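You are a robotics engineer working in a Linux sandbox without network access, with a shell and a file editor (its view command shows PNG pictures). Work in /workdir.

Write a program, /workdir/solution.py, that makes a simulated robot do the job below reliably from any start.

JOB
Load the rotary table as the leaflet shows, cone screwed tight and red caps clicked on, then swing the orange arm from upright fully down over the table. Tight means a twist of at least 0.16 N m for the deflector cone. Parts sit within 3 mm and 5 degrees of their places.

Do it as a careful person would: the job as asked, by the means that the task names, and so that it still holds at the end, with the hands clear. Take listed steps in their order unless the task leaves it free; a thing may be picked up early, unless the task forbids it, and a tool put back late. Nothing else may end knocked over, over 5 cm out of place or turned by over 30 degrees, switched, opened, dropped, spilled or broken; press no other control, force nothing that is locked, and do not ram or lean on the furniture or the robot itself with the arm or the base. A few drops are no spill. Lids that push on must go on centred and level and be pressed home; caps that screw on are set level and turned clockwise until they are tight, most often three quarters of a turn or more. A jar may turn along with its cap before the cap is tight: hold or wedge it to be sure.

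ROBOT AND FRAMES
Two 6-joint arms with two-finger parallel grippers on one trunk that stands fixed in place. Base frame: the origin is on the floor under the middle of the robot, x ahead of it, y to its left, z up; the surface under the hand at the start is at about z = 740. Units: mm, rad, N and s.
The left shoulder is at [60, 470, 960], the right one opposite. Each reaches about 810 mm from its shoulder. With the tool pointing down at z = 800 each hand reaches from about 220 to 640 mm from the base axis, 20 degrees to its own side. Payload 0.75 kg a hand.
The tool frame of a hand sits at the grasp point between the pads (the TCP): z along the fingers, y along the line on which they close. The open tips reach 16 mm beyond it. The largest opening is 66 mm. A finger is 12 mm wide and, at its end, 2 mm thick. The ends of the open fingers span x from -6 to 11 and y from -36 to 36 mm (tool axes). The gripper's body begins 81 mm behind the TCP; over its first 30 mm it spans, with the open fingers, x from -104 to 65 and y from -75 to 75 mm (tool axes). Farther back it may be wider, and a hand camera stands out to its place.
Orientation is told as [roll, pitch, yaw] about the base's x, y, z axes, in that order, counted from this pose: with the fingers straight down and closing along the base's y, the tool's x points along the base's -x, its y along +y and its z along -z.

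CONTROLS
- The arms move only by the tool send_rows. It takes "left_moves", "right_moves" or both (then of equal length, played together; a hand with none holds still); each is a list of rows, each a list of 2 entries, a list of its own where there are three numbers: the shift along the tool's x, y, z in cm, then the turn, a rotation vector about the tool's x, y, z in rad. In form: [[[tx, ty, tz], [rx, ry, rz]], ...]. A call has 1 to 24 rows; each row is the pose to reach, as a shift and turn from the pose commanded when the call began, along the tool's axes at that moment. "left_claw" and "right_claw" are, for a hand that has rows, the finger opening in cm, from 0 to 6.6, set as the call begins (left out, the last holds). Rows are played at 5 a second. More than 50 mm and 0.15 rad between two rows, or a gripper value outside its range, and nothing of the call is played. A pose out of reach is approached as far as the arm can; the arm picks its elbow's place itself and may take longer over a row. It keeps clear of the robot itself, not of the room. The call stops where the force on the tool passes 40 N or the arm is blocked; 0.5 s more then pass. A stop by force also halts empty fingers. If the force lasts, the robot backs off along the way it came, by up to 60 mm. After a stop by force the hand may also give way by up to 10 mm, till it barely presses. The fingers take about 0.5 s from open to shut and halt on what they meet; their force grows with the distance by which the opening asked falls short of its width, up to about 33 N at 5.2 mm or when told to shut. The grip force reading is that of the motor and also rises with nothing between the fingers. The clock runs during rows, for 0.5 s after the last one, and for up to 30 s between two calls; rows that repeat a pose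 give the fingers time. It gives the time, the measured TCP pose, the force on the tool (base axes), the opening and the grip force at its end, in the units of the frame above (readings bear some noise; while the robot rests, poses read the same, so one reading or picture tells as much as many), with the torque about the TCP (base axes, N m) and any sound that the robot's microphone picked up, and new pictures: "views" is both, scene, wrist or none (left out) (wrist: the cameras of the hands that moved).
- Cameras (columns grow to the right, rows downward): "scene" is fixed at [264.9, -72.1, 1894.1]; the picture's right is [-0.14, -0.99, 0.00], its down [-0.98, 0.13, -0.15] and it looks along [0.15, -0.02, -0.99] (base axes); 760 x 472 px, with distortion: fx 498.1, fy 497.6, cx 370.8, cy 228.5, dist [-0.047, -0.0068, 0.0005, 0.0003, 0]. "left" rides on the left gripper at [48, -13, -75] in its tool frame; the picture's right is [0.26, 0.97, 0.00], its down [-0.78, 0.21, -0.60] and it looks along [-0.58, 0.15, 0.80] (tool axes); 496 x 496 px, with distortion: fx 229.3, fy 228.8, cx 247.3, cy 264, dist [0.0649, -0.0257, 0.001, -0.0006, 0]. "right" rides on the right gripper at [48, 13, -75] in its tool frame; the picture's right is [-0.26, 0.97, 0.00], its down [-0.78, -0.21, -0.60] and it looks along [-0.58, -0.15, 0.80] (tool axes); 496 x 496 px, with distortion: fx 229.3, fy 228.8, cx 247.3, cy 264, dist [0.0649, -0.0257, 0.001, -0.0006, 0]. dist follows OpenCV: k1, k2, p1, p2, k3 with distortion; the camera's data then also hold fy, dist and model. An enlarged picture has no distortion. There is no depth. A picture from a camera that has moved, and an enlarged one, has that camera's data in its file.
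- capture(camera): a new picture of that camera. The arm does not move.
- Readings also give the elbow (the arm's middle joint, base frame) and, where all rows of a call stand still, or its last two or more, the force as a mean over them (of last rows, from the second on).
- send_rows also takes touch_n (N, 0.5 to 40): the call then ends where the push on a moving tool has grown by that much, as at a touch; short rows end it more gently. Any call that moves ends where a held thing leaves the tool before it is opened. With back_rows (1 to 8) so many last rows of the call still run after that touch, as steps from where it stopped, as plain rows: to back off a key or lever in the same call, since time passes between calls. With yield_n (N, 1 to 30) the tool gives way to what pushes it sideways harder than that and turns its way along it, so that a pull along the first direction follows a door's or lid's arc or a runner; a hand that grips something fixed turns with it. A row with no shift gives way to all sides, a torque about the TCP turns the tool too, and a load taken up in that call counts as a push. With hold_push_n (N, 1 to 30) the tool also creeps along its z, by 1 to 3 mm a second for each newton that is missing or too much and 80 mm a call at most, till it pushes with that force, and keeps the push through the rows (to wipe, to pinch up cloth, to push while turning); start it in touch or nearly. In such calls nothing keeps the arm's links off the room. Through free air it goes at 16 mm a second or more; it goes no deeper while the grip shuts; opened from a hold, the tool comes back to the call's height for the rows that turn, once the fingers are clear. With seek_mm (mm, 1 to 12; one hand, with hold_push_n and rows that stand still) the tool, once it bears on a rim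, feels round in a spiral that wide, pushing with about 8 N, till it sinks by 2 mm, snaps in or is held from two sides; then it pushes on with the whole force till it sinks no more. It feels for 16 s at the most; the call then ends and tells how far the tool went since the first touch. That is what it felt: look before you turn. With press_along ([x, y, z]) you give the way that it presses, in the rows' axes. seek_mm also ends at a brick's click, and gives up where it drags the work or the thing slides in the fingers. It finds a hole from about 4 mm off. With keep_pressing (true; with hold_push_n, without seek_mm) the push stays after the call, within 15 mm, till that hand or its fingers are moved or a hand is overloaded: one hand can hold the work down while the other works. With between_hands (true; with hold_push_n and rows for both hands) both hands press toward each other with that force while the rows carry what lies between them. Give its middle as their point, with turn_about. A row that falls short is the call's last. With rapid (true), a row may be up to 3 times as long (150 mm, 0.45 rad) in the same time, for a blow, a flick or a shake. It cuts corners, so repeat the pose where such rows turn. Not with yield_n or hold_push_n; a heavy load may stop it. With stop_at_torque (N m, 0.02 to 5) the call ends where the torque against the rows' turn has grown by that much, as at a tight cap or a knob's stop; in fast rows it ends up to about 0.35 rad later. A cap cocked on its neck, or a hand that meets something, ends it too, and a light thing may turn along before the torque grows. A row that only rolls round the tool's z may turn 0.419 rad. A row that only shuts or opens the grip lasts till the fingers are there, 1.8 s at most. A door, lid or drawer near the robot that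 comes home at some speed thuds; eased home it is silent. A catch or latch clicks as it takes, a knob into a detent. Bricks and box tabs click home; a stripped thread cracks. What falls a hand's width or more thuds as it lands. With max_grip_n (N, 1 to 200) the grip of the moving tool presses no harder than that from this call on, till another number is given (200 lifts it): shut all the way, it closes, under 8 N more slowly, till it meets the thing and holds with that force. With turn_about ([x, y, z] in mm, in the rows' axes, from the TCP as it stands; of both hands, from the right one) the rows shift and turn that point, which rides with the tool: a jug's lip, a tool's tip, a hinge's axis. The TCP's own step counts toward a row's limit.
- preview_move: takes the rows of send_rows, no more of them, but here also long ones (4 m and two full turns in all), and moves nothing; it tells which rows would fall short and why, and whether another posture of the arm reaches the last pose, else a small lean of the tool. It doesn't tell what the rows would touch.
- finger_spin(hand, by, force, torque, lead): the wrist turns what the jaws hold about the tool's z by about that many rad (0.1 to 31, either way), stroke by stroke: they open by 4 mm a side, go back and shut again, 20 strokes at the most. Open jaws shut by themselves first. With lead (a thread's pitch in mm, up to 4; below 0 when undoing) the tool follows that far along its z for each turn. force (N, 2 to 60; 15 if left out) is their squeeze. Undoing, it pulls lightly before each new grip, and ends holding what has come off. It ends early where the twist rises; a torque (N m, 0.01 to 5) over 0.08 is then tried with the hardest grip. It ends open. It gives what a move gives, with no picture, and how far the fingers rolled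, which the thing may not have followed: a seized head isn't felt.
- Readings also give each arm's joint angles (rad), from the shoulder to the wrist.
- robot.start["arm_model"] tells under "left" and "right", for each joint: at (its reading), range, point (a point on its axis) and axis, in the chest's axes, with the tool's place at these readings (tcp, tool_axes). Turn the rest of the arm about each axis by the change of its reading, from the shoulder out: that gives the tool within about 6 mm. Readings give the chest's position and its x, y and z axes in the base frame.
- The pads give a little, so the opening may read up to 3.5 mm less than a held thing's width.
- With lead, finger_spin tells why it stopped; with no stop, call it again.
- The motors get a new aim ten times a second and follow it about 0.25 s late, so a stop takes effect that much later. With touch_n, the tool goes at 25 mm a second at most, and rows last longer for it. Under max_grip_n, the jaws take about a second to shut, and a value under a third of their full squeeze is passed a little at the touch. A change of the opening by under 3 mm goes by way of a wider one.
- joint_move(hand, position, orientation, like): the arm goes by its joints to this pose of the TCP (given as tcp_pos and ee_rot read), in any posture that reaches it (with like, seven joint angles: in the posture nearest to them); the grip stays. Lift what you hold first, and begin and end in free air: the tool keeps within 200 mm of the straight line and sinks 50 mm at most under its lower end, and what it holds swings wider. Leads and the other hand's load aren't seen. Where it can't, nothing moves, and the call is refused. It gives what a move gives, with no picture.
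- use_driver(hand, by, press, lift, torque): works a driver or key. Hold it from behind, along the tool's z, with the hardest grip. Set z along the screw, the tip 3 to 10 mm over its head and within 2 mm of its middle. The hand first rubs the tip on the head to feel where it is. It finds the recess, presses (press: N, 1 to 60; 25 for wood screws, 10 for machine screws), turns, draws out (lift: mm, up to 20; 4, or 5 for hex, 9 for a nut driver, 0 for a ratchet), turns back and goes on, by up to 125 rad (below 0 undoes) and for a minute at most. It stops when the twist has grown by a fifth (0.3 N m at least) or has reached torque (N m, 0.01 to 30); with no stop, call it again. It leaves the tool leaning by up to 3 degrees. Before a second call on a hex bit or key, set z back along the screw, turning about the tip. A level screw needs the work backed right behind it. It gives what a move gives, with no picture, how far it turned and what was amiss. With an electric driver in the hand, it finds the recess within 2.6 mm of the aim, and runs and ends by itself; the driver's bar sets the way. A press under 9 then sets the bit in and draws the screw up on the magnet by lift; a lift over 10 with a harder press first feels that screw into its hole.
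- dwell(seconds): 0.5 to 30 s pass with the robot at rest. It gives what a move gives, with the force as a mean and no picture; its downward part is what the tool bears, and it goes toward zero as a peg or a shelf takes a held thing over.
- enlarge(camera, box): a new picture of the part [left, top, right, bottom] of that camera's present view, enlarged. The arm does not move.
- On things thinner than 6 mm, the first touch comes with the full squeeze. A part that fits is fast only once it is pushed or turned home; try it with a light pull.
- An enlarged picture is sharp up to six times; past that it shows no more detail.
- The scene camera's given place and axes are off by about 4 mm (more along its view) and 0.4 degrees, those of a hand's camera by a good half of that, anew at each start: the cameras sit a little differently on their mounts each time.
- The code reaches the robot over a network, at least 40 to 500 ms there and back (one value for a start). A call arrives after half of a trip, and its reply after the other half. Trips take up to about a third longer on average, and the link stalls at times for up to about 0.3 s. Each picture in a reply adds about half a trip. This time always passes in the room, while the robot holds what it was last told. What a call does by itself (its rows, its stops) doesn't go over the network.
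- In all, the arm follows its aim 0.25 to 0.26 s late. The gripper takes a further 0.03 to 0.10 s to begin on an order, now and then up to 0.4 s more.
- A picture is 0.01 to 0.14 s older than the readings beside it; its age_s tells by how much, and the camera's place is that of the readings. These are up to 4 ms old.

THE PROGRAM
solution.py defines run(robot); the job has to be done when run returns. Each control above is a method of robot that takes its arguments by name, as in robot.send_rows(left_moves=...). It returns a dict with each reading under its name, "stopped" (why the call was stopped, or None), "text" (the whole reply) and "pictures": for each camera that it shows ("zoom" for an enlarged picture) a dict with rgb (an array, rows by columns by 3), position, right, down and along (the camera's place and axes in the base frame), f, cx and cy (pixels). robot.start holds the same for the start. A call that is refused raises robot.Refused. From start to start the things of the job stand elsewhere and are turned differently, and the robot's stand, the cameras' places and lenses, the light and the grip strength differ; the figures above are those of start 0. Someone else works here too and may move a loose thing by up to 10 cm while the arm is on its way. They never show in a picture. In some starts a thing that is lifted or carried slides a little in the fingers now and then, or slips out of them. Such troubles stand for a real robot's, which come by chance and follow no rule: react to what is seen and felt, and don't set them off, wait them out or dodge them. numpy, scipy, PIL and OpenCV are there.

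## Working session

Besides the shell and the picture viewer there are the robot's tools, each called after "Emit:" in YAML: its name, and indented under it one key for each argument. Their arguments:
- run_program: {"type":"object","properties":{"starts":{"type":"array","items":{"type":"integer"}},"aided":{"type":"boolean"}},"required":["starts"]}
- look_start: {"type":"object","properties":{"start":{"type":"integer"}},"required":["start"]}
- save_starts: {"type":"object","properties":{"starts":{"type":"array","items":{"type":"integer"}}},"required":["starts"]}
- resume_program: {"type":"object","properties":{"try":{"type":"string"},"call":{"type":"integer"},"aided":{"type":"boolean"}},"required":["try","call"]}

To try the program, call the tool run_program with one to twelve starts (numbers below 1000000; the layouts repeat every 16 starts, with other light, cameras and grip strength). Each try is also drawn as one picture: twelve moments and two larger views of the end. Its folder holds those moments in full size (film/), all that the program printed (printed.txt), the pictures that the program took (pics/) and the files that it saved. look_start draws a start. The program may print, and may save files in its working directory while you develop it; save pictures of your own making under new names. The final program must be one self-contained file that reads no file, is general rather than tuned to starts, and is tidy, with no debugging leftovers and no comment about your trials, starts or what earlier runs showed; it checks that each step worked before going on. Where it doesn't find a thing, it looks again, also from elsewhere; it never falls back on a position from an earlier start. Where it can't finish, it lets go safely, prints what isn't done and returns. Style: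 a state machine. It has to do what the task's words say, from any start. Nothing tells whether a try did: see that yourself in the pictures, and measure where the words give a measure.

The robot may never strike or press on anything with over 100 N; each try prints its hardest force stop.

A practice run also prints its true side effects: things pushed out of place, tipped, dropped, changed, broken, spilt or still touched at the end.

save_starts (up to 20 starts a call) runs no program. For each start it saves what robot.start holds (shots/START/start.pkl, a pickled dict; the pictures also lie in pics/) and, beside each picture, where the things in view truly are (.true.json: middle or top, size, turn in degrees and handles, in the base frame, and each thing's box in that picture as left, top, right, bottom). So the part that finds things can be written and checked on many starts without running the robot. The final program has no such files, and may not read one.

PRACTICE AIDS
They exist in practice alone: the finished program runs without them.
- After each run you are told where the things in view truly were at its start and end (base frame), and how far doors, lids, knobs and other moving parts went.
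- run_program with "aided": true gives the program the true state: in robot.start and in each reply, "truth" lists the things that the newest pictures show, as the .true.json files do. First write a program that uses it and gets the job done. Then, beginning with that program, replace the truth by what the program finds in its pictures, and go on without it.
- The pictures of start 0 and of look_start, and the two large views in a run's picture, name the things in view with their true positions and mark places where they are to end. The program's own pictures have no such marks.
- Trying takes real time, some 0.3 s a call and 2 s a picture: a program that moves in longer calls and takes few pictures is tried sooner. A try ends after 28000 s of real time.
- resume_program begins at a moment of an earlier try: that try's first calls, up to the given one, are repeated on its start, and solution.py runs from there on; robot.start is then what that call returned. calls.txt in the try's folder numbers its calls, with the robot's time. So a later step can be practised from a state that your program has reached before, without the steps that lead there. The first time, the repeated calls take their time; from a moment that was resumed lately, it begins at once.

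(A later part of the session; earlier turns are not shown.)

Emit:
run_program:
  starts: [48,52,53]

```text
start 48: the program ran to its end; ended at 1109 s after 617 calls; force stops 0; side effects: none; picture: runs/034_start48/film.png
truly, at the start (base frame, mm): arbor middle [355.0, 44.0, 768.0], turned -14.0 degrees; large gear middle [695.0, -500.0, 748.0], turned -118.0 degrees; arbor middle [328.0, -18.0, 768.0], turned 71.0 degrees; small gear middle [385.0, -638.0, 748.0], turned -23.0 degrees; arbor middle [339.0, -181.0, 768.0], turned 46.0 degrees; large gear middle [722.0, -255.0, 748.0], turned -57.0 degrees; arbor middle [576.0, 111.0, 772.0], turned 161.0 degrees; small gear middle [345.0, -510.0, 748.0], turned -12.0 degrees; arbor middle [466.0, -32.0, 768.0], turned -35.0 degrees; large gear middle [342.0, -357.0, 748.0], turned -127.0 degrees; arbor middle [361.0, 146.0, 750.0], turned 39.0 degrees; small gear middle [363.0, -235.0, 748.0], turned -128.0 degrees; mask cap middle [434.0, 243.0, 750.0], turned 149.0 degrees; mask cap middle [519.0, 160.0, 750.0], turned 11.0 degrees; mask cap middle [532.0, -19.0, 750.0], turned -173.0 degrees; mask cap middle [658.0, -97.0, 750.0], turned 24.0 degrees
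truly, at the end (base frame, mm): large gear middle [573.0, -131.0, 822.0], turned -81.0 degrees; arbor middle [437.0, -209.0, 817.0], turned 41.0 degrees; small gear middle [573.0, -209.0, 822.0], turned -152.0 degrees; large gear middle [437.0, -131.0, 822.0], turned -156.0 degrees; small gear middle [505.0, -92.0, 822.0], turned -101.0 degrees; arbor middle [572.0, -209.0, 817.0], turned -122.0 degrees; large gear middle [505.0, -248.0, 822.0], turned -113.0 degrees; small gear middle [437.0, -209.0, 822.0], turned -112.0 degrees; mask cap middle [437.0, -131.0, 841.0], turned 135.0 degrees; mask cap middle [573.0, -131.0, 841.0], turned -47.0 degrees; mask cap middle [572.0, -209.0, 841.0], turned -65.0 degrees; mask cap middle [437.0, -209.0, 841.0], turned -169.0 degrees; mask cap middle [505.0, -92.0, 841.0], turned 61.0 degrees; mask cap middle [505.0, -248.0, 841.0], turned -77.0 degrees; deflector cone middle [505.0, -170.0, 817.0], turned -48.0 degrees
place: the cap did not go home
place: the cap did not go home
The table is loaded and the orange arm is down.

start 52: the program ran to its end; ended at 923 s after 493 calls; force stops 0; side effects: none; picture: runs/034_start52/film.png
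truly, at the start (base frame, mm): arbor middle [465.0, 127.0, 768.0], turned 143.0 degrees; large gear middle [396.0, -698.0, 752.0], turned 169.0 degrees; arbor middle [404.0, 54.0, 750.0], turned 11.0 degrees; small gear middle [570.0, -552.0, 748.0], turned 58.0 degrees; arbor middle [649.0, -125.0, 768.0], turned -98.0 degrees; large gear middle [567.0, -702.0, 748.0], turned 144.0 degrees; arbor middle [306.0, -67.0, 768.0], turned 95.0 degrees; small gear middle [648.0, -469.0, 748.0], turned -161.0 degrees; arbor middle [588.0, -31.0, 772.0], turned -91.0 degrees; large gear middle [349.0, -604.0, 752.0], turned -173.0 degrees; arbor middle [292.0, 19.0, 768.0], turned -5.0 degrees; small gear middle [461.0, -638.0, 752.0], turned 70.0 degrees; mask cap middle [375.0, 79.0, 750.0], turned -144.0 degrees; mask cap middle [515.0, 118.0, 750.0], turned -116.0 degrees; mask cap middle [636.0, -178.0, 750.0], turned 38.0 degrees; mask cap middle [508.0, 12.0, 754.0], turned 140.0 degrees
truly, at the end (base frame, mm): arbor middle [522.0, -281.0, 817.0], turned 9.0 degrees; large gear middle [387.0, -280.0, 822.0], turned -83.0 degrees; arbor middle [455.0, -242.0, 817.0], turned -110.0 degrees; small gear middle [387.0, -359.0, 822.0], turned 84.0 degrees; arbor middle [522.0, -359.0, 817.0], turned -21.0 degrees; large gear middle [522.0, -281.0, 822.0], turned -159.0 degrees; arbor middle [455.0, -398.0, 817.0], turned 50.0 degrees; small gear middle [523.0, -359.0, 822.0], turned 179.0 degrees; arbor middle [387.0, -281.0, 817.0], turned 45.0 degrees; large gear middle [454.0, -398.0, 822.0], turned -142.0 degrees; arbor middle [387.0, -359.0, 817.0], turned -48.0 degrees; small gear middle [454.0, -242.0, 822.0], turned 108.0 degrees; mask cap middle [522.0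, -281.0, 841.0], turned -173.0 degrees; mask cap middle [455.0, -242.0, 841.0], turned -163.0 degrees; mask cap middle [387.0, -359.0, 841.0], turned -80.0 degrees; mask cap middle [387.0, -281.0, 841.0], turned -82.0 degrees
The table is loaded and the orange arm is down.

start 53: the program ran to its end; ended at 1064 s after 545 calls; force stops 0; side effects: none; picture: runs/034_start53/film.png
truly, at the start (base frame, mm): arbor middle [403.0, 130.0, 768.0], turned -88.0 degrees; large gear middle [553.0, -615.0, 748.0], turned -4.0 degrees; arbor middle [661.0, 42.0, 768.0], turned 6.0 degrees; small gear middle [432.0, -510.0, 752.0], turned -68.0 degrees; arbor middle [499.0, 1.0, 772.0], turned -112.0 degrees; large gear middle [336.0, -509.0, 752.0], turned 11.0 degrees; arbor middle [289.0, -249.0, 768.0], turned 72.0 degrees; small gear middle [648.0, -335.0, 748.0], turned -8.0 degrees; arbor middle [673.0, -149.0, 768.0], turned -13.0 degrees; large gear middle [319.0, -594.0, 752.0], turned 65.0 degrees; arbor middle [509.0, 149.0, 768.0], turned 65.0 degrees; small gear middle [578.0, -680.0, 748.0], turned 98.0 degrees; mask cap middle [283.0, -73.0, 750.0], turned 165.0 degrees; mask cap middle [377.0, 44.0, 750.0], turned 111.0 degrees; mask cap middle [297.0, -360.0, 750.0], turned 90.0 degrees; mask cap middle [659.0, -274.0, 750.0], turned 65.0 degrees
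truly, at the end (base frame, mm): arbor middle [387.0, -359.0, 817.0], turned 77.0 degrees; large gear middle [455.0, -398.0, 822.0], turned 22.0 degrees; arbor middle [387.0, -281.0, 817.0], turned 110.0 degrees; small gear middle [523.0, -359.0, 822.0], turned -135.0 degrees; arbor middle [523.0, -359.0, 817.0], turned -52.0 degrees; large gear middle [523.0, -281.0, 822.0], turned -84.0 degrees; arbor middle [455.0, -398.0, 817.0], turned 43.0 degrees; small gear middle [387.0, -359.0, 822.0], turned 69.0 degrees; large gear middle [387.0, -281.0, 822.0], turned 113.0 degrees; arbor middle [455.0, -242.0, 817.0], turned 172.0 degrees; small gear middle [455.0, -242.0, 822.0], turned 150.0 degrees; mask cap middle [455.0, -398.0, 841.0], turned 120.0 degrees; mask cap middle [522.0, -281.0, 841.0], turned 82.0 degrees; mask cap middle [455.0, -242.0, 841.0], turned 105.0 degrees; mask cap middle [387.0, -281.0, 841.0], turned 125.0 degrees; mask cap middle [387.0, -359.0, 841.0], turned 99.0 degrees
The table is loaded and the orange arm is down.
```

```bash
cd /workdir; cmp solution.py dev/cache/final_1325.py && echo same; ls runs | tail -6; for s in 48 52 53; do cat runs/034_start$s/printed.txt; done
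```

```text
same
032_start22
033_start49
033_start51
034_start48
034_start52
034_start53
place: the cap did not go home
place: the cap did not go home
The table is loaded and the orange arm is down.
The table is loaded and the orange arm is down.
The table is loaded and the orange arm is down.
```

View /workdir/runs/034_start48/film.png

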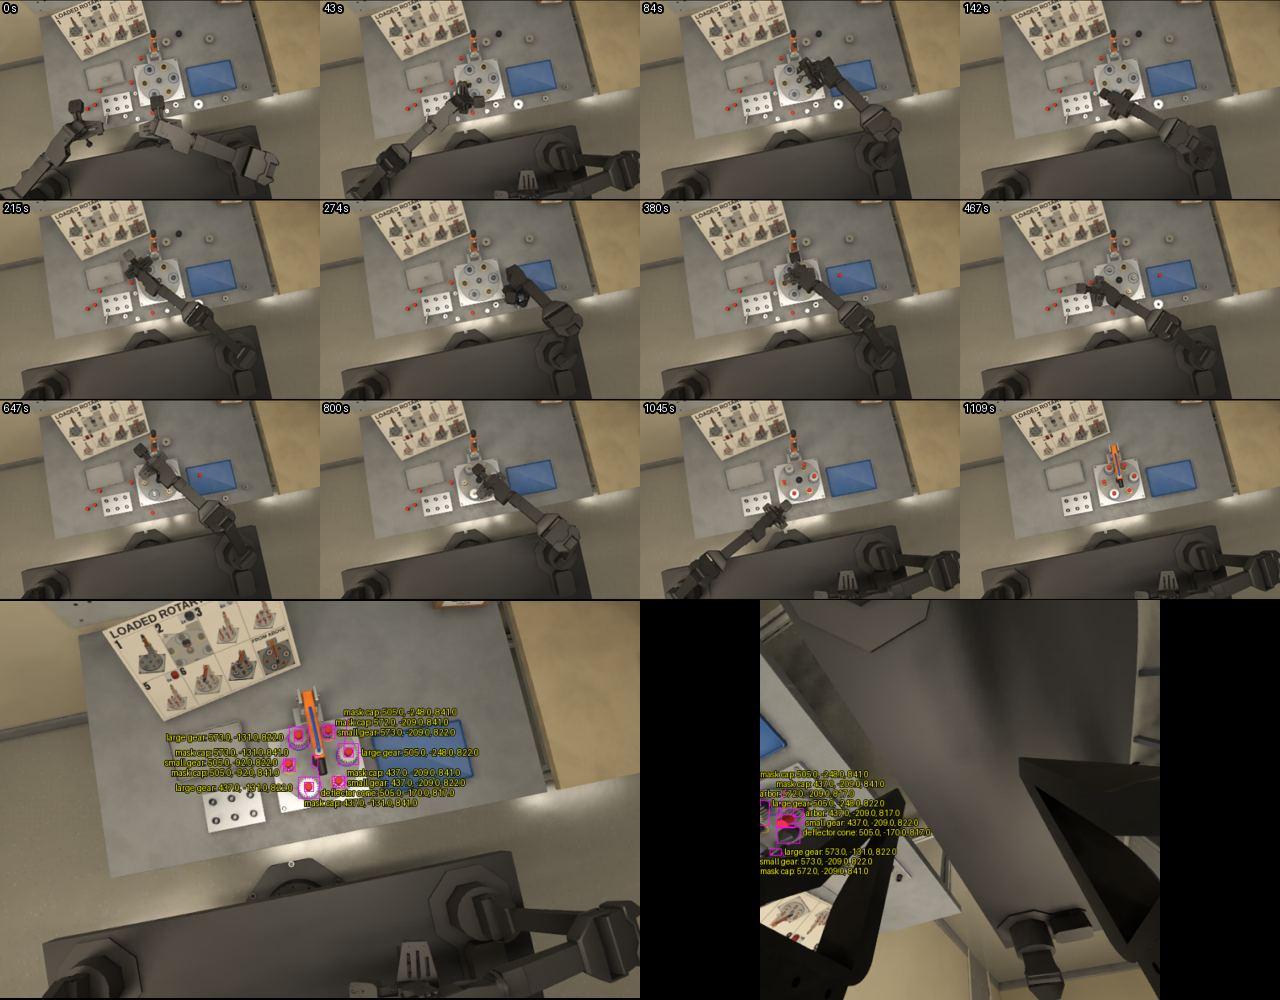

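View /workdir/runs/034_start52/film.png

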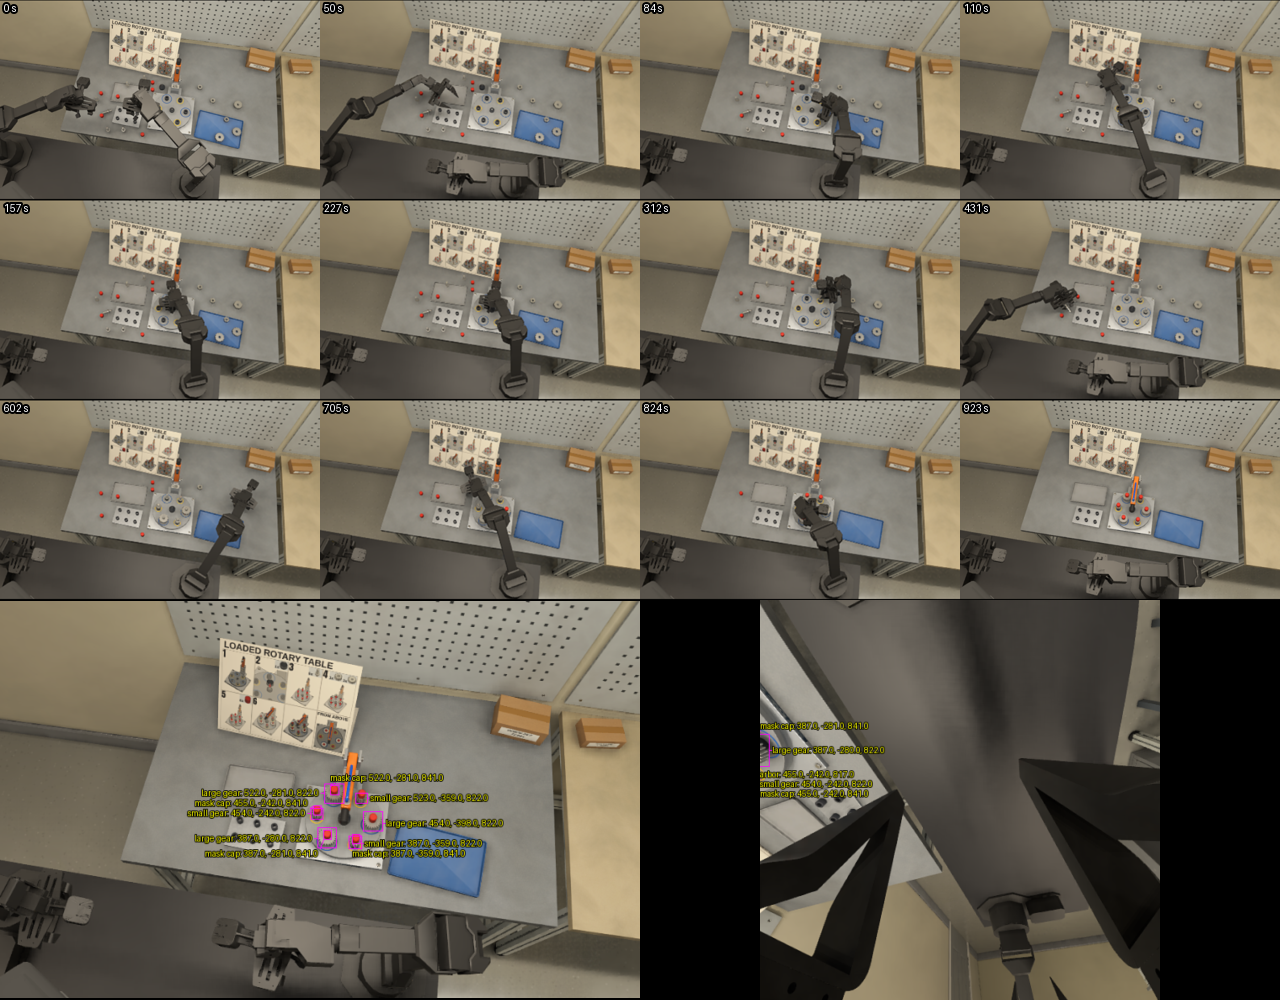

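View /workdir/runs/034_start53/film.png

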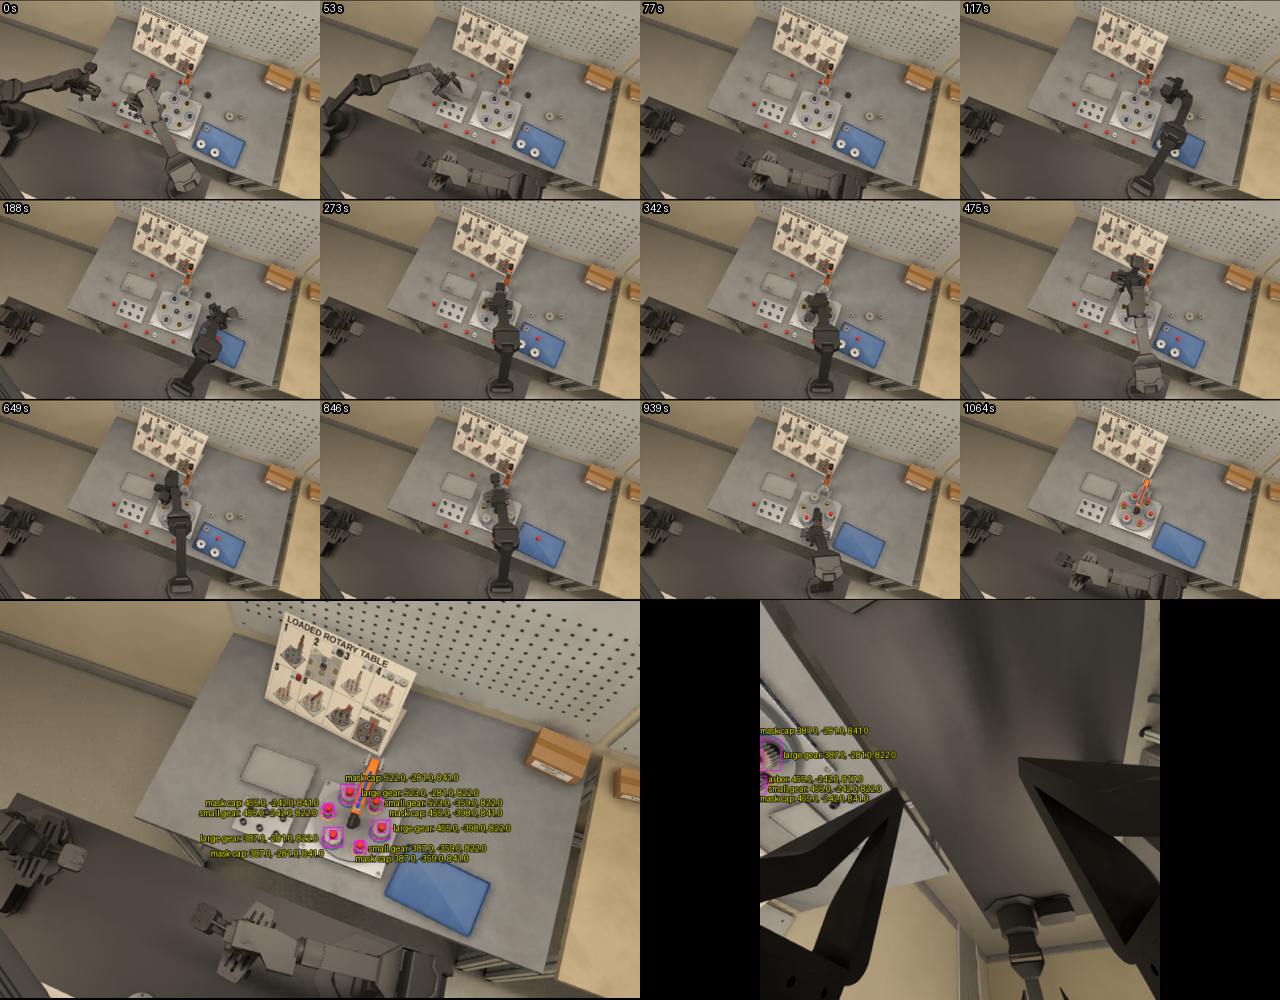

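Emit:
run_program:
  starts: [55,56,58]

```text
start 55: the program ran to its end; ended at 1196 s after 557 calls; force stops 0; side effects: none; picture: runs/035_start55/film.png
truly, at the start (base frame, mm): arbor middle [294.0, 140.0, 768.0], turned 97.0 degrees; large gear middle [287.0, -210.0, 748.0], turned 78.0 degrees; arbor middle [446.0, 144.0, 768.0], turned 144.0 degrees; small gear middle [551.0, -651.0, 748.0], turned 8.0 degrees; arbor middle [549.0, -29.0, 768.0], turned -117.0 degrees; large gear middle [655.0, -376.0, 748.0], turned 63.0 degrees; arbor middle [635.0, 96.0, 768.0], turned 92.0 degrees; small gear middle [656.0, -260.0, 748.0], turned 50.0 degrees; arbor middle [502.0, 115.0, 772.0], turned -58.0 degrees; large gear middle [414.0, -560.0, 752.0], turned 113.0 degrees; arbor middle [516.0, 25.0, 772.0], turned 125.0 degrees; small gear middle [559.0, -501.0, 748.0], turned -103.0 degrees; mask cap middle [324.0, 196.0, 750.0], turned 94.0 degrees; mask cap middle [507.0, 254.0, 750.0], turned 46.0 degrees; mask cap middle [651.0, 174.0, 750.0], turned -61.0 degrees; mask cap middle [439.0, 226.0, 750.0], turned 166.0 degrees
truly, at the end (base frame, mm): arbor middle [387.0, -209.0, 817.0], turned -97.0 degrees; large gear middle [454.0, -248.0, 822.0], turned 67.0 degrees; small gear middle [388.0, -209.0, 822.0], turned 77.0 degrees; large gear middle [522.0, -131.0, 822.0], turned 23.0 degrees; small gear middle [523.0, -209.0, 822.0], turned -22.0 degrees; arbor middle [455.0, -92.0, 817.0], turned -101.0 degrees; large gear middle [388.0, -131.0, 822.0], turned -128.0 degrees; arbor middle [522.0, -209.0, 817.0], turned -175.0 degrees; small gear middle [455.0, -92.0, 822.0], turned -55.0 degrees; mask cap middle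 [522.0, -209.0, 841.0], turned 108.0 degrees; mask cap middle [522.0, -131.0, 841.0], turned 29.0 degrees; mask cap middle [388.0, -131.0, 841.0], turned -107.0 degrees; mask cap middle [387.0, -209.0, 841.0], turned 135.0 degrees; mask cap middle [455.0, -92.0, 841.0], turned -37.0 degrees; mask cap middle [455.0, -248.0, 841.0], turned -169.0 degrees; deflector cone middle [455.0, -170.0, 817.0], turned -121.0 degrees
approach: the large gear is not where it was seen
place: the cap did not go home
The table is loaded and the orange arm is down.

start 56: the program ran to its end; ended at 987 s after 491 calls; force stops 0; side effects: none; picture: runs/035_start56/film.png
truly, at the start (base frame, mm): arbor middle [306.0, -78.0, 768.0], turned -108.0 degrees; large gear middle [291.0, -501.0, 748.0], turned 144.0 degrees; arbor middle [572.0, 240.0, 772.0], turned -17.0 degrees; small gear middle [390.0, -414.0, 752.0], turned 117.0 degrees; arbor middle [368.0, 142.0, 777.0], turned 81.0 degrees; large gear middle [556.0, -627.0, 748.0], turned -69.0 degrees; arbor middle [413.0, 33.0, 750.0], turned -118.0 degrees; small gear middle [299.0, -199.0, 748.0], turned 134.0 degrees; arbor middle [293.0, -123.0, 768.0], turned 161.0 degrees; large gear middle [700.0, -324.0, 748.0], turned 171.0 degrees; arbor middle [616.0, 294.0, 768.0], turned 129.0 degrees; small gear middle [682.0, -451.0, 748.0], turned -128.0 degrees; mask cap middle [291.0, 94.0, 750.0], turned 49.0 degrees; mask cap middle [438.0, 299.0, 750.0], turned -56.0 degrees; mask cap middle [548.0, 293.0, 750.0], turned 59.0 degrees; mask cap middle [295.0, 166.0, 750.0], turned -34.0 degrees
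truly, at the end (base frame, mm): arbor middle [455.0, -198.0, 817.0], turned -144.0 degrees; large gear middle [387.0, -82.0, 822.0], turned -153.0 degrees; arbor middle [523.0, -81.0, 817.0], turned 45.0 degrees; small gear middle [455.0, -42.0, 822.0], turned -43.0 degrees; arbor middle [455.0, -42.0, 817.0], turned -66.0 degrees; large gear middle [455.0, -198.0, 822.0], turned -28.0 degrees; arbor middle [522.0, -159.0, 817.0], turned 17.0 degrees; small gear middle [387.0, -159.0, 822.0], turned 134.0 degrees; arbor middle [387.0, -159.0, 817.0], turned 144.0 degrees; large gear middle [523.0, -81.0, 822.0], turned -171.0 degrees; arbor middle [387.0, -81.0, 817.0], turned 83.0 degrees; small gear middle [522.0, -159.0, 822.0], turned -142.0 degrees; mask cap middle [455.0, -198.0, 841.0], turned -17.0 degrees; mask cap middle [455.0, -42.0, 841.0], turned 127.0 degrees; mask cap middle [522.0, -159.0, 841.0], turned -63.0 degrees; mask cap middle [523.0, -81.0, 841.0], turned -77.0 degrees
The table is loaded and the orange arm is down.

start 58: the program ran to its end; ended at 915 s after 542 calls; force stops 0; side effects: none; picture: runs/035_start58/film.png
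truly, at the start (base frame, mm): arbor middle [448.0, 66.0, 768.0], turned 156.0 degrees; large gear middle [648.0, -264.0, 748.0], turned -156.0 degrees; arbor middle [309.0, -58.0, 768.0], turned 126.0 degrees; small gear middle [463.0, -526.0, 752.0], turned -145.0 degrees; arbor middle [461.0, 304.0, 768.0], turned -83.0 degrees; large gear middle [685.0, -485.0, 748.0], turned -122.0 degrees; arbor middle [637.0, -50.0, 768.0], turned 166.0 degrees; small gear middle [549.0, -446.0, 748.0], turned 28.0 degrees; arbor middle [287.0, 94.0, 768.0], turned 68.0 degrees; large gear middle [288.0, -340.0, 748.0], turned 1.0 degrees; arbor middle [416.0, 196.0, 750.0], turned 59.0 degrees; small gear middle [664.0, -376.0, 748.0], turned 102.0 degrees; mask cap middle [644.0, 222.0, 750.0], turned -119.0 degrees; mask cap middle [433.0, 257.0, 750.0], turned 53.0 degrees; mask cap middle [287.0, 13.0, 750.0], turned 163.0 degrees; mask cap middle [523.0, 265.0, 750.0], turned 140.0 degrees
truly, at the end (base frame, mm): arbor middle [522.0, -209.0, 817.0], turned -156.0 degrees; large gear middle [387.0, -131.0, 822.0], turned -157.0 degrees; small gear middle [387.0, -209.0, 822.0], turned -94.0 degrees; arbor middle [455.0, -92.0, 817.0], turned 38.0 degrees; large gear middle [523.0, -131.0, 822.0], turned -96.0 degrees; arbor middle [387.0, -209.0, 817.0], turned -164.0 degrees; small gear middle [455.0, -92.0, 822.0], turned 72.0 degrees; large gear middle [455.0, -248.0, 822.0], turned -7.0 degrees; small gear middle [522.0, -209.0, 822.0], turned 80.0 degrees; mask cap middle [455.0, -92.0, 841.0], turned -119.0 degrees; mask cap middle [388.0, -131.0, 841.0], turned 173.0 degrees; mask cap middle [455.0, -248.0, 841.0], turned 132.0 degrees; mask cap middle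 [387.0, -209.0, 841.0], turned 125.0 degrees; mask cap middle [522.0, -209.0, 841.0], turned 139.0 degrees; mask cap middle [523.0, -131.0, 841.0], turned -135.0 degrees; deflector cone middle [455.0, -170.0, 817.0], turned -29.0 degrees
The table is loaded and the orange arm is down.
```

```bash
cd /workdir; cmp solution.py dev/cache/final_1325.py && echo same
```

```text
same
```

View /workdir/runs/035_start55/film.png

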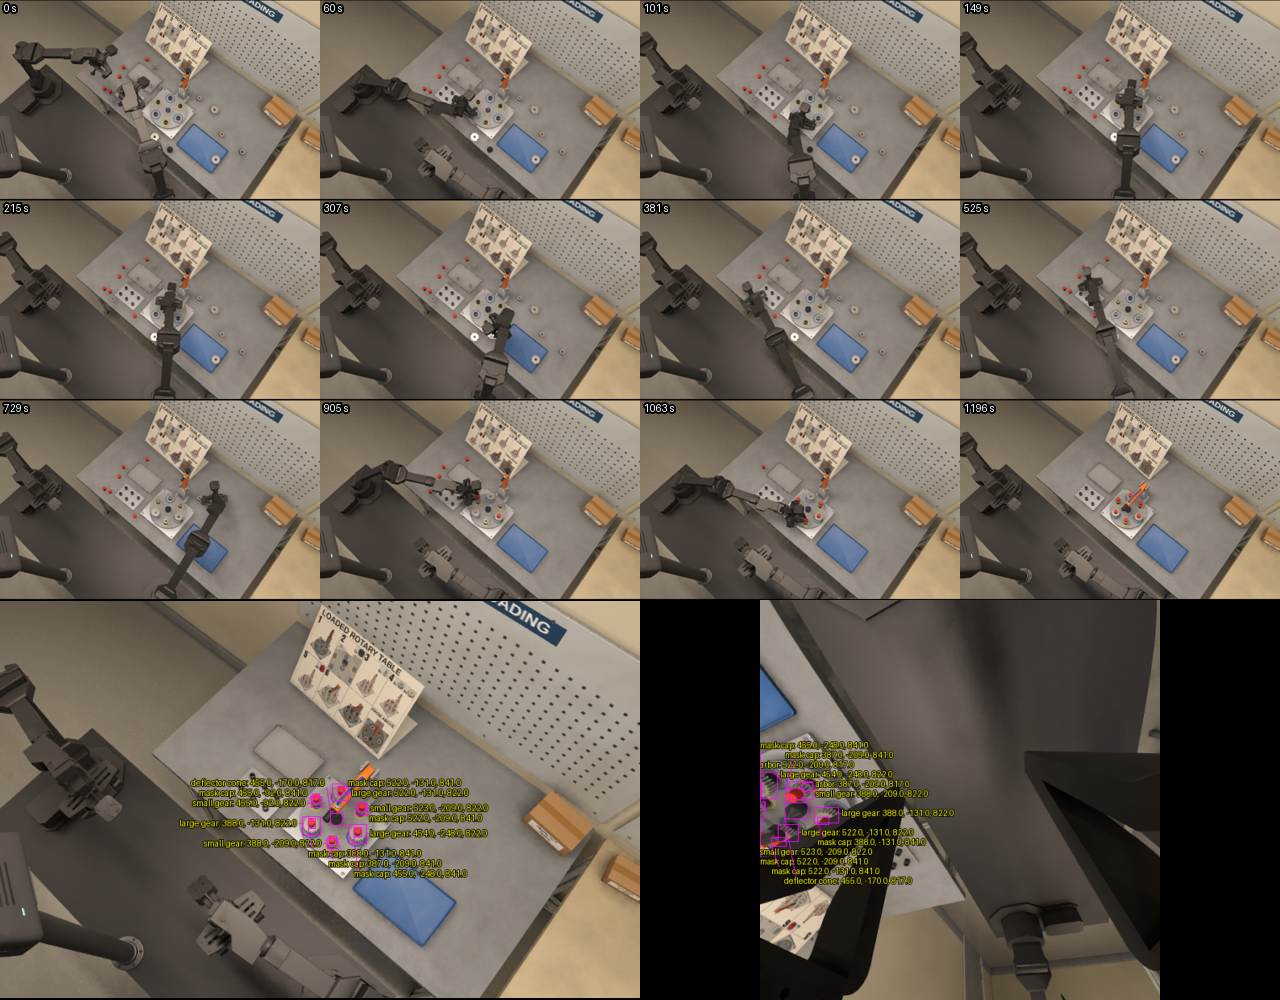

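View /workdir/runs/035_start56/film.png

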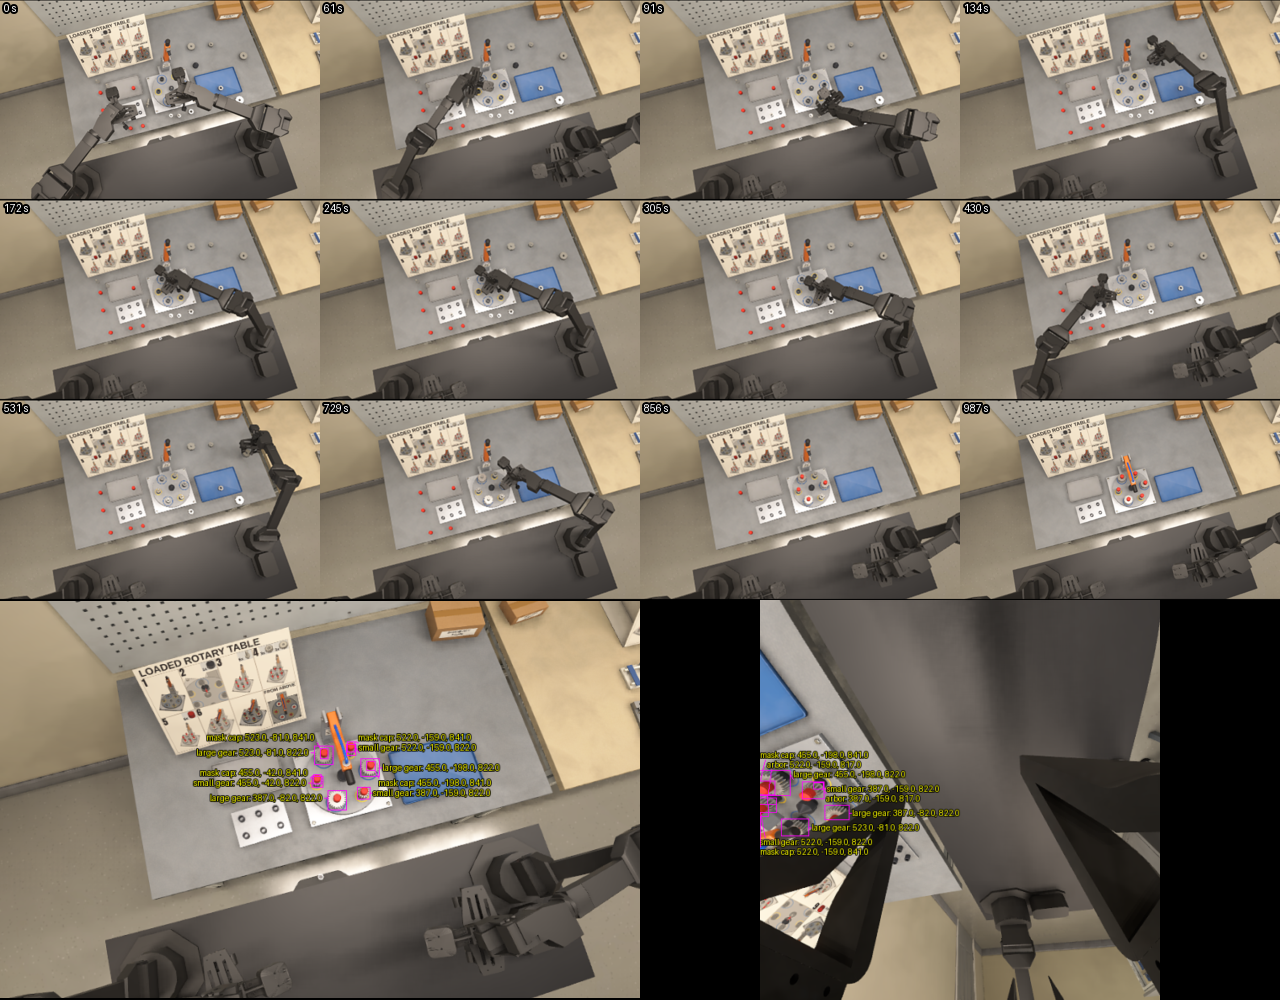

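View /workdir/runs/035_start58/film.png

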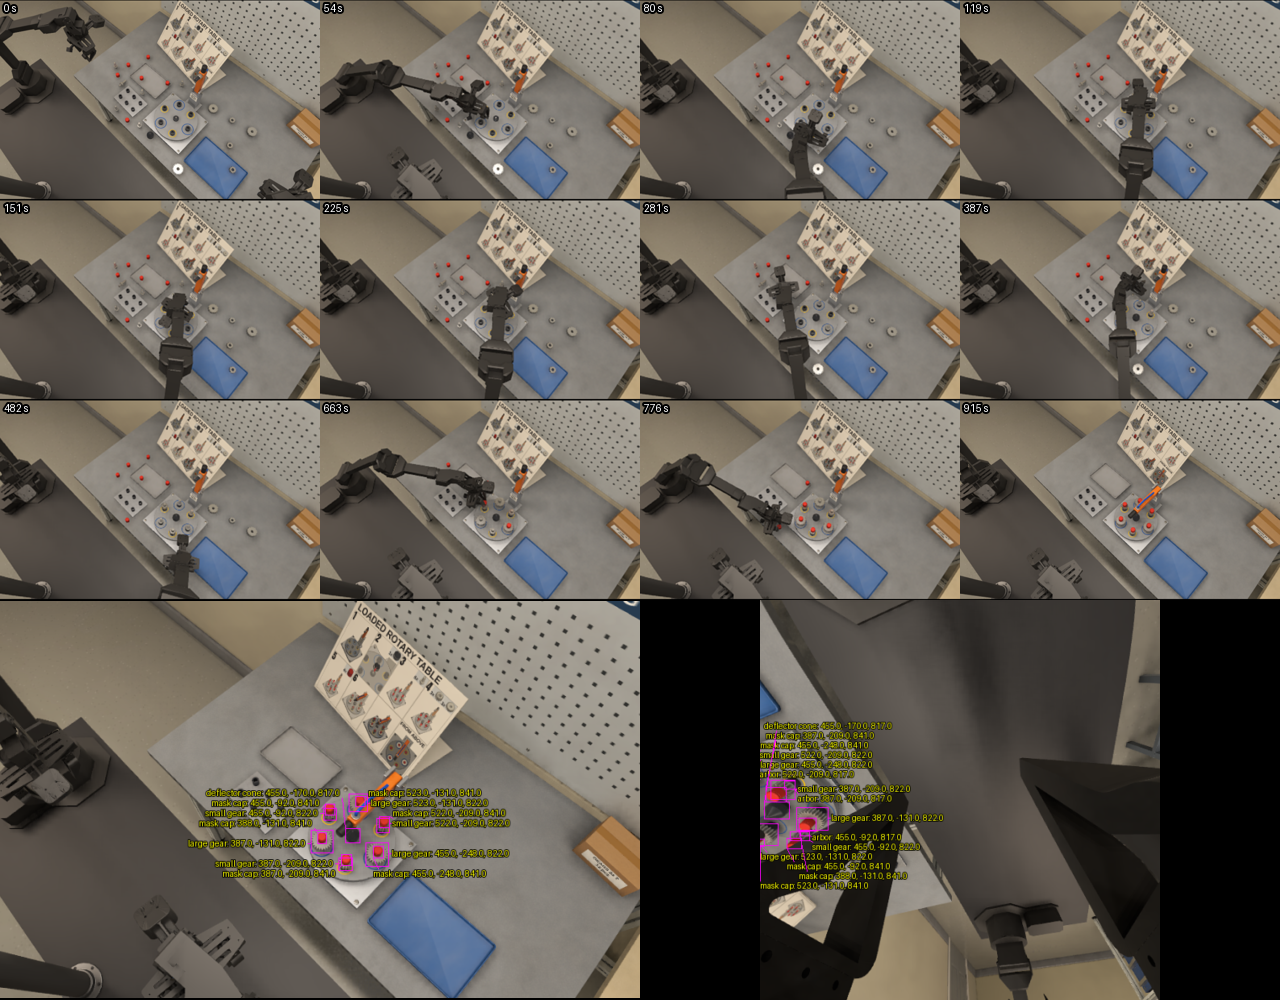

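Emit:
run_program:
  starts: [59,60]

```text
start 59: the program ran to its end; ended at 773 s after 452 calls; force stops 0; side effects: none; picture: runs/036_start59/film.png
truly, at the start (base frame, mm): arbor middle [288.0, -122.0, 768.0], turned 85.0 degrees; large gear middle [341.0, -827.0, 748.0], turned 115.0 degrees; arbor middle [664.0, -132.0, 768.0], turned -49.0 degrees; small gear middle [454.0, -682.0, 752.0], turned -139.0 degrees; arbor middle [502.0, -26.0, 772.0], turned 48.0 degrees; large gear middle [364.0, -682.0, 752.0], turned -19.0 degrees; arbor middle [440.0, -120.0, 768.0], turned -55.0 degrees; small gear middle [323.0, -444.0, 748.0], turned -88.0 degrees; arbor middle [291.0, -295.0, 768.0], turned -39.0 degrees; large gear middle [631.0, -433.0, 748.0], turned 154.0 degrees; arbor middle [284.0, -38.0, 768.0], turned -100.0 degrees; small gear middle [598.0, -694.0, 748.0], turned 140.0 degrees; mask cap middle [615.0, -247.0, 750.0], turned -116.0 degrees; mask cap middle [431.0, 88.0, 750.0], turned 54.0 degrees; mask cap middle [303.0, -221.0, 750.0], turned 35.0 degrees; mask cap middle [620.0, -188.0, 750.0], turned 166.0 degrees
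truly, at the end (base frame, mm): arbor middle [387.0, -359.0, 817.0], turned 40.0 degrees; large gear middle [455.0, -399.0, 822.0], turned -173.0 degrees; small gear middle [387.0, -359.0, 822.0], turned -106.0 degrees; arbor middle [522.0, -359.0, 817.0], turned -11.0 degrees; large gear middle [387.0, -282.0, 822.0], turned 18.0 degrees; small gear middle [455.0, -242.0, 822.0], turned -59.0 degrees; arbor middle [455.0, -242.0, 817.0], turned -48.0 degrees; large gear middle [522.0, -281.0, 822.0], turned 158.0 degrees; arbor middle [455.0, -398.0, 817.0], turned -149.0 degrees; small gear middle [522.0, -359.0, 822.0], turned 155.0 degrees; mask cap middle [522.0, -281.0, 841.0], turned -147.0 degrees; mask cap middle [387.0, -359.0, 841.0], turned 158.0 degrees; mask cap middle [455.0, -398.0, 841.0], turned 2.0 degrees; mask cap middle [522.0, -359.0, 841.0], turned 121.0 degrees; mask cap middle [388.0, -281.0, 841.0], turned -169.0 degrees; mask cap middle [455.0, -242.0, 841.0], turned -171.0 degrees
approach: the small gear is not where it was seen
The table is loaded and the orange arm is down.

start 60: the program ran to its end; ended at 899 s after 504 calls; force stops 0; side effects: none; picture: runs/036_start60/film.png
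truly, at the start (base frame, mm): arbor middle [295.0, 47.0, 768.0], turned -115.0 degrees; large gear middle [296.0, -559.0, 748.0], turned 157.0 degrees; arbor middle [578.0, -185.0, 768.0], turned -79.0 degrees; small gear middle [284.0, -379.0, 748.0], turned 97.0 degrees; arbor middle [556.0, -30.0, 772.0], turned -98.0 degrees; large gear middle [692.0, -387.0, 748.0], turned -96.0 degrees; arbor middle [482.0, 127.0, 768.0], turned -167.0 degrees; small gear middle [639.0, -506.0, 748.0], turned -58.0 degrees; arbor middle [602.0, -230.0, 768.0], turned -105.0 degrees; large gear middle [297.0, -648.0, 748.0], turned 154.0 degrees; arbor middle [409.0, -167.0, 768.0], turned 162.0 degrees; small gear middle [619.0, -615.0, 748.0], turned -36.0 degrees; mask cap middle [633.0, -164.0, 750.0], turned 171.0 degrees; mask cap middle [387.0, 52.0, 750.0], turned -78.0 degrees; mask cap middle [290.0, -268.0, 750.0], turned -132.0 degrees; mask cap middle [544.0, 100.0, 750.0], turned -66.0 degrees
truly, at the end (base frame, mm): arbor middle [388.0, -359.0, 817.0], turned -174.0 degrees; large gear middle [388.0, -281.0, 822.0], turned -158.0 degrees; arbor middle [522.0, -359.0, 817.0], turned -123.0 degrees; small gear middle [455.0, -242.0, 822.0], turned 90.0 degrees; arbor middle [388.0, -281.0, 817.0], turned 112.0 degrees; large gear middle [522.0, -281.0, 822.0], turned -82.0 degrees; arbor middle [455.0, -242.0, 817.0], turned 45.0 degrees; small gear middle [522.0, -359.0, 822.0], turned -69.0 degrees; large gear middle [455.0, -398.0, 822.0], turned -157.0 degrees; arbor middle [455.0, -398.0, 817.0], turned 134.0 degrees; small gear middle [388.0, -359.0, 822.0], turned -8.0 degrees; mask cap middle [523.0, -281.0, 841.0], turned 157.0 degrees; mask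 cap middle [522.0, -359.0, 841.0], turned -153.0 degrees; mask cap middle [455.0, -398.0, 841.0], turned -161.0 degrees; mask cap middle [388.0, -281.0, 841.0], turned -142.0 degrees; mask cap middle [388.0, -359.0, 841.0], turned -27.0 degrees
The table is loaded and the orange arm is down.
```

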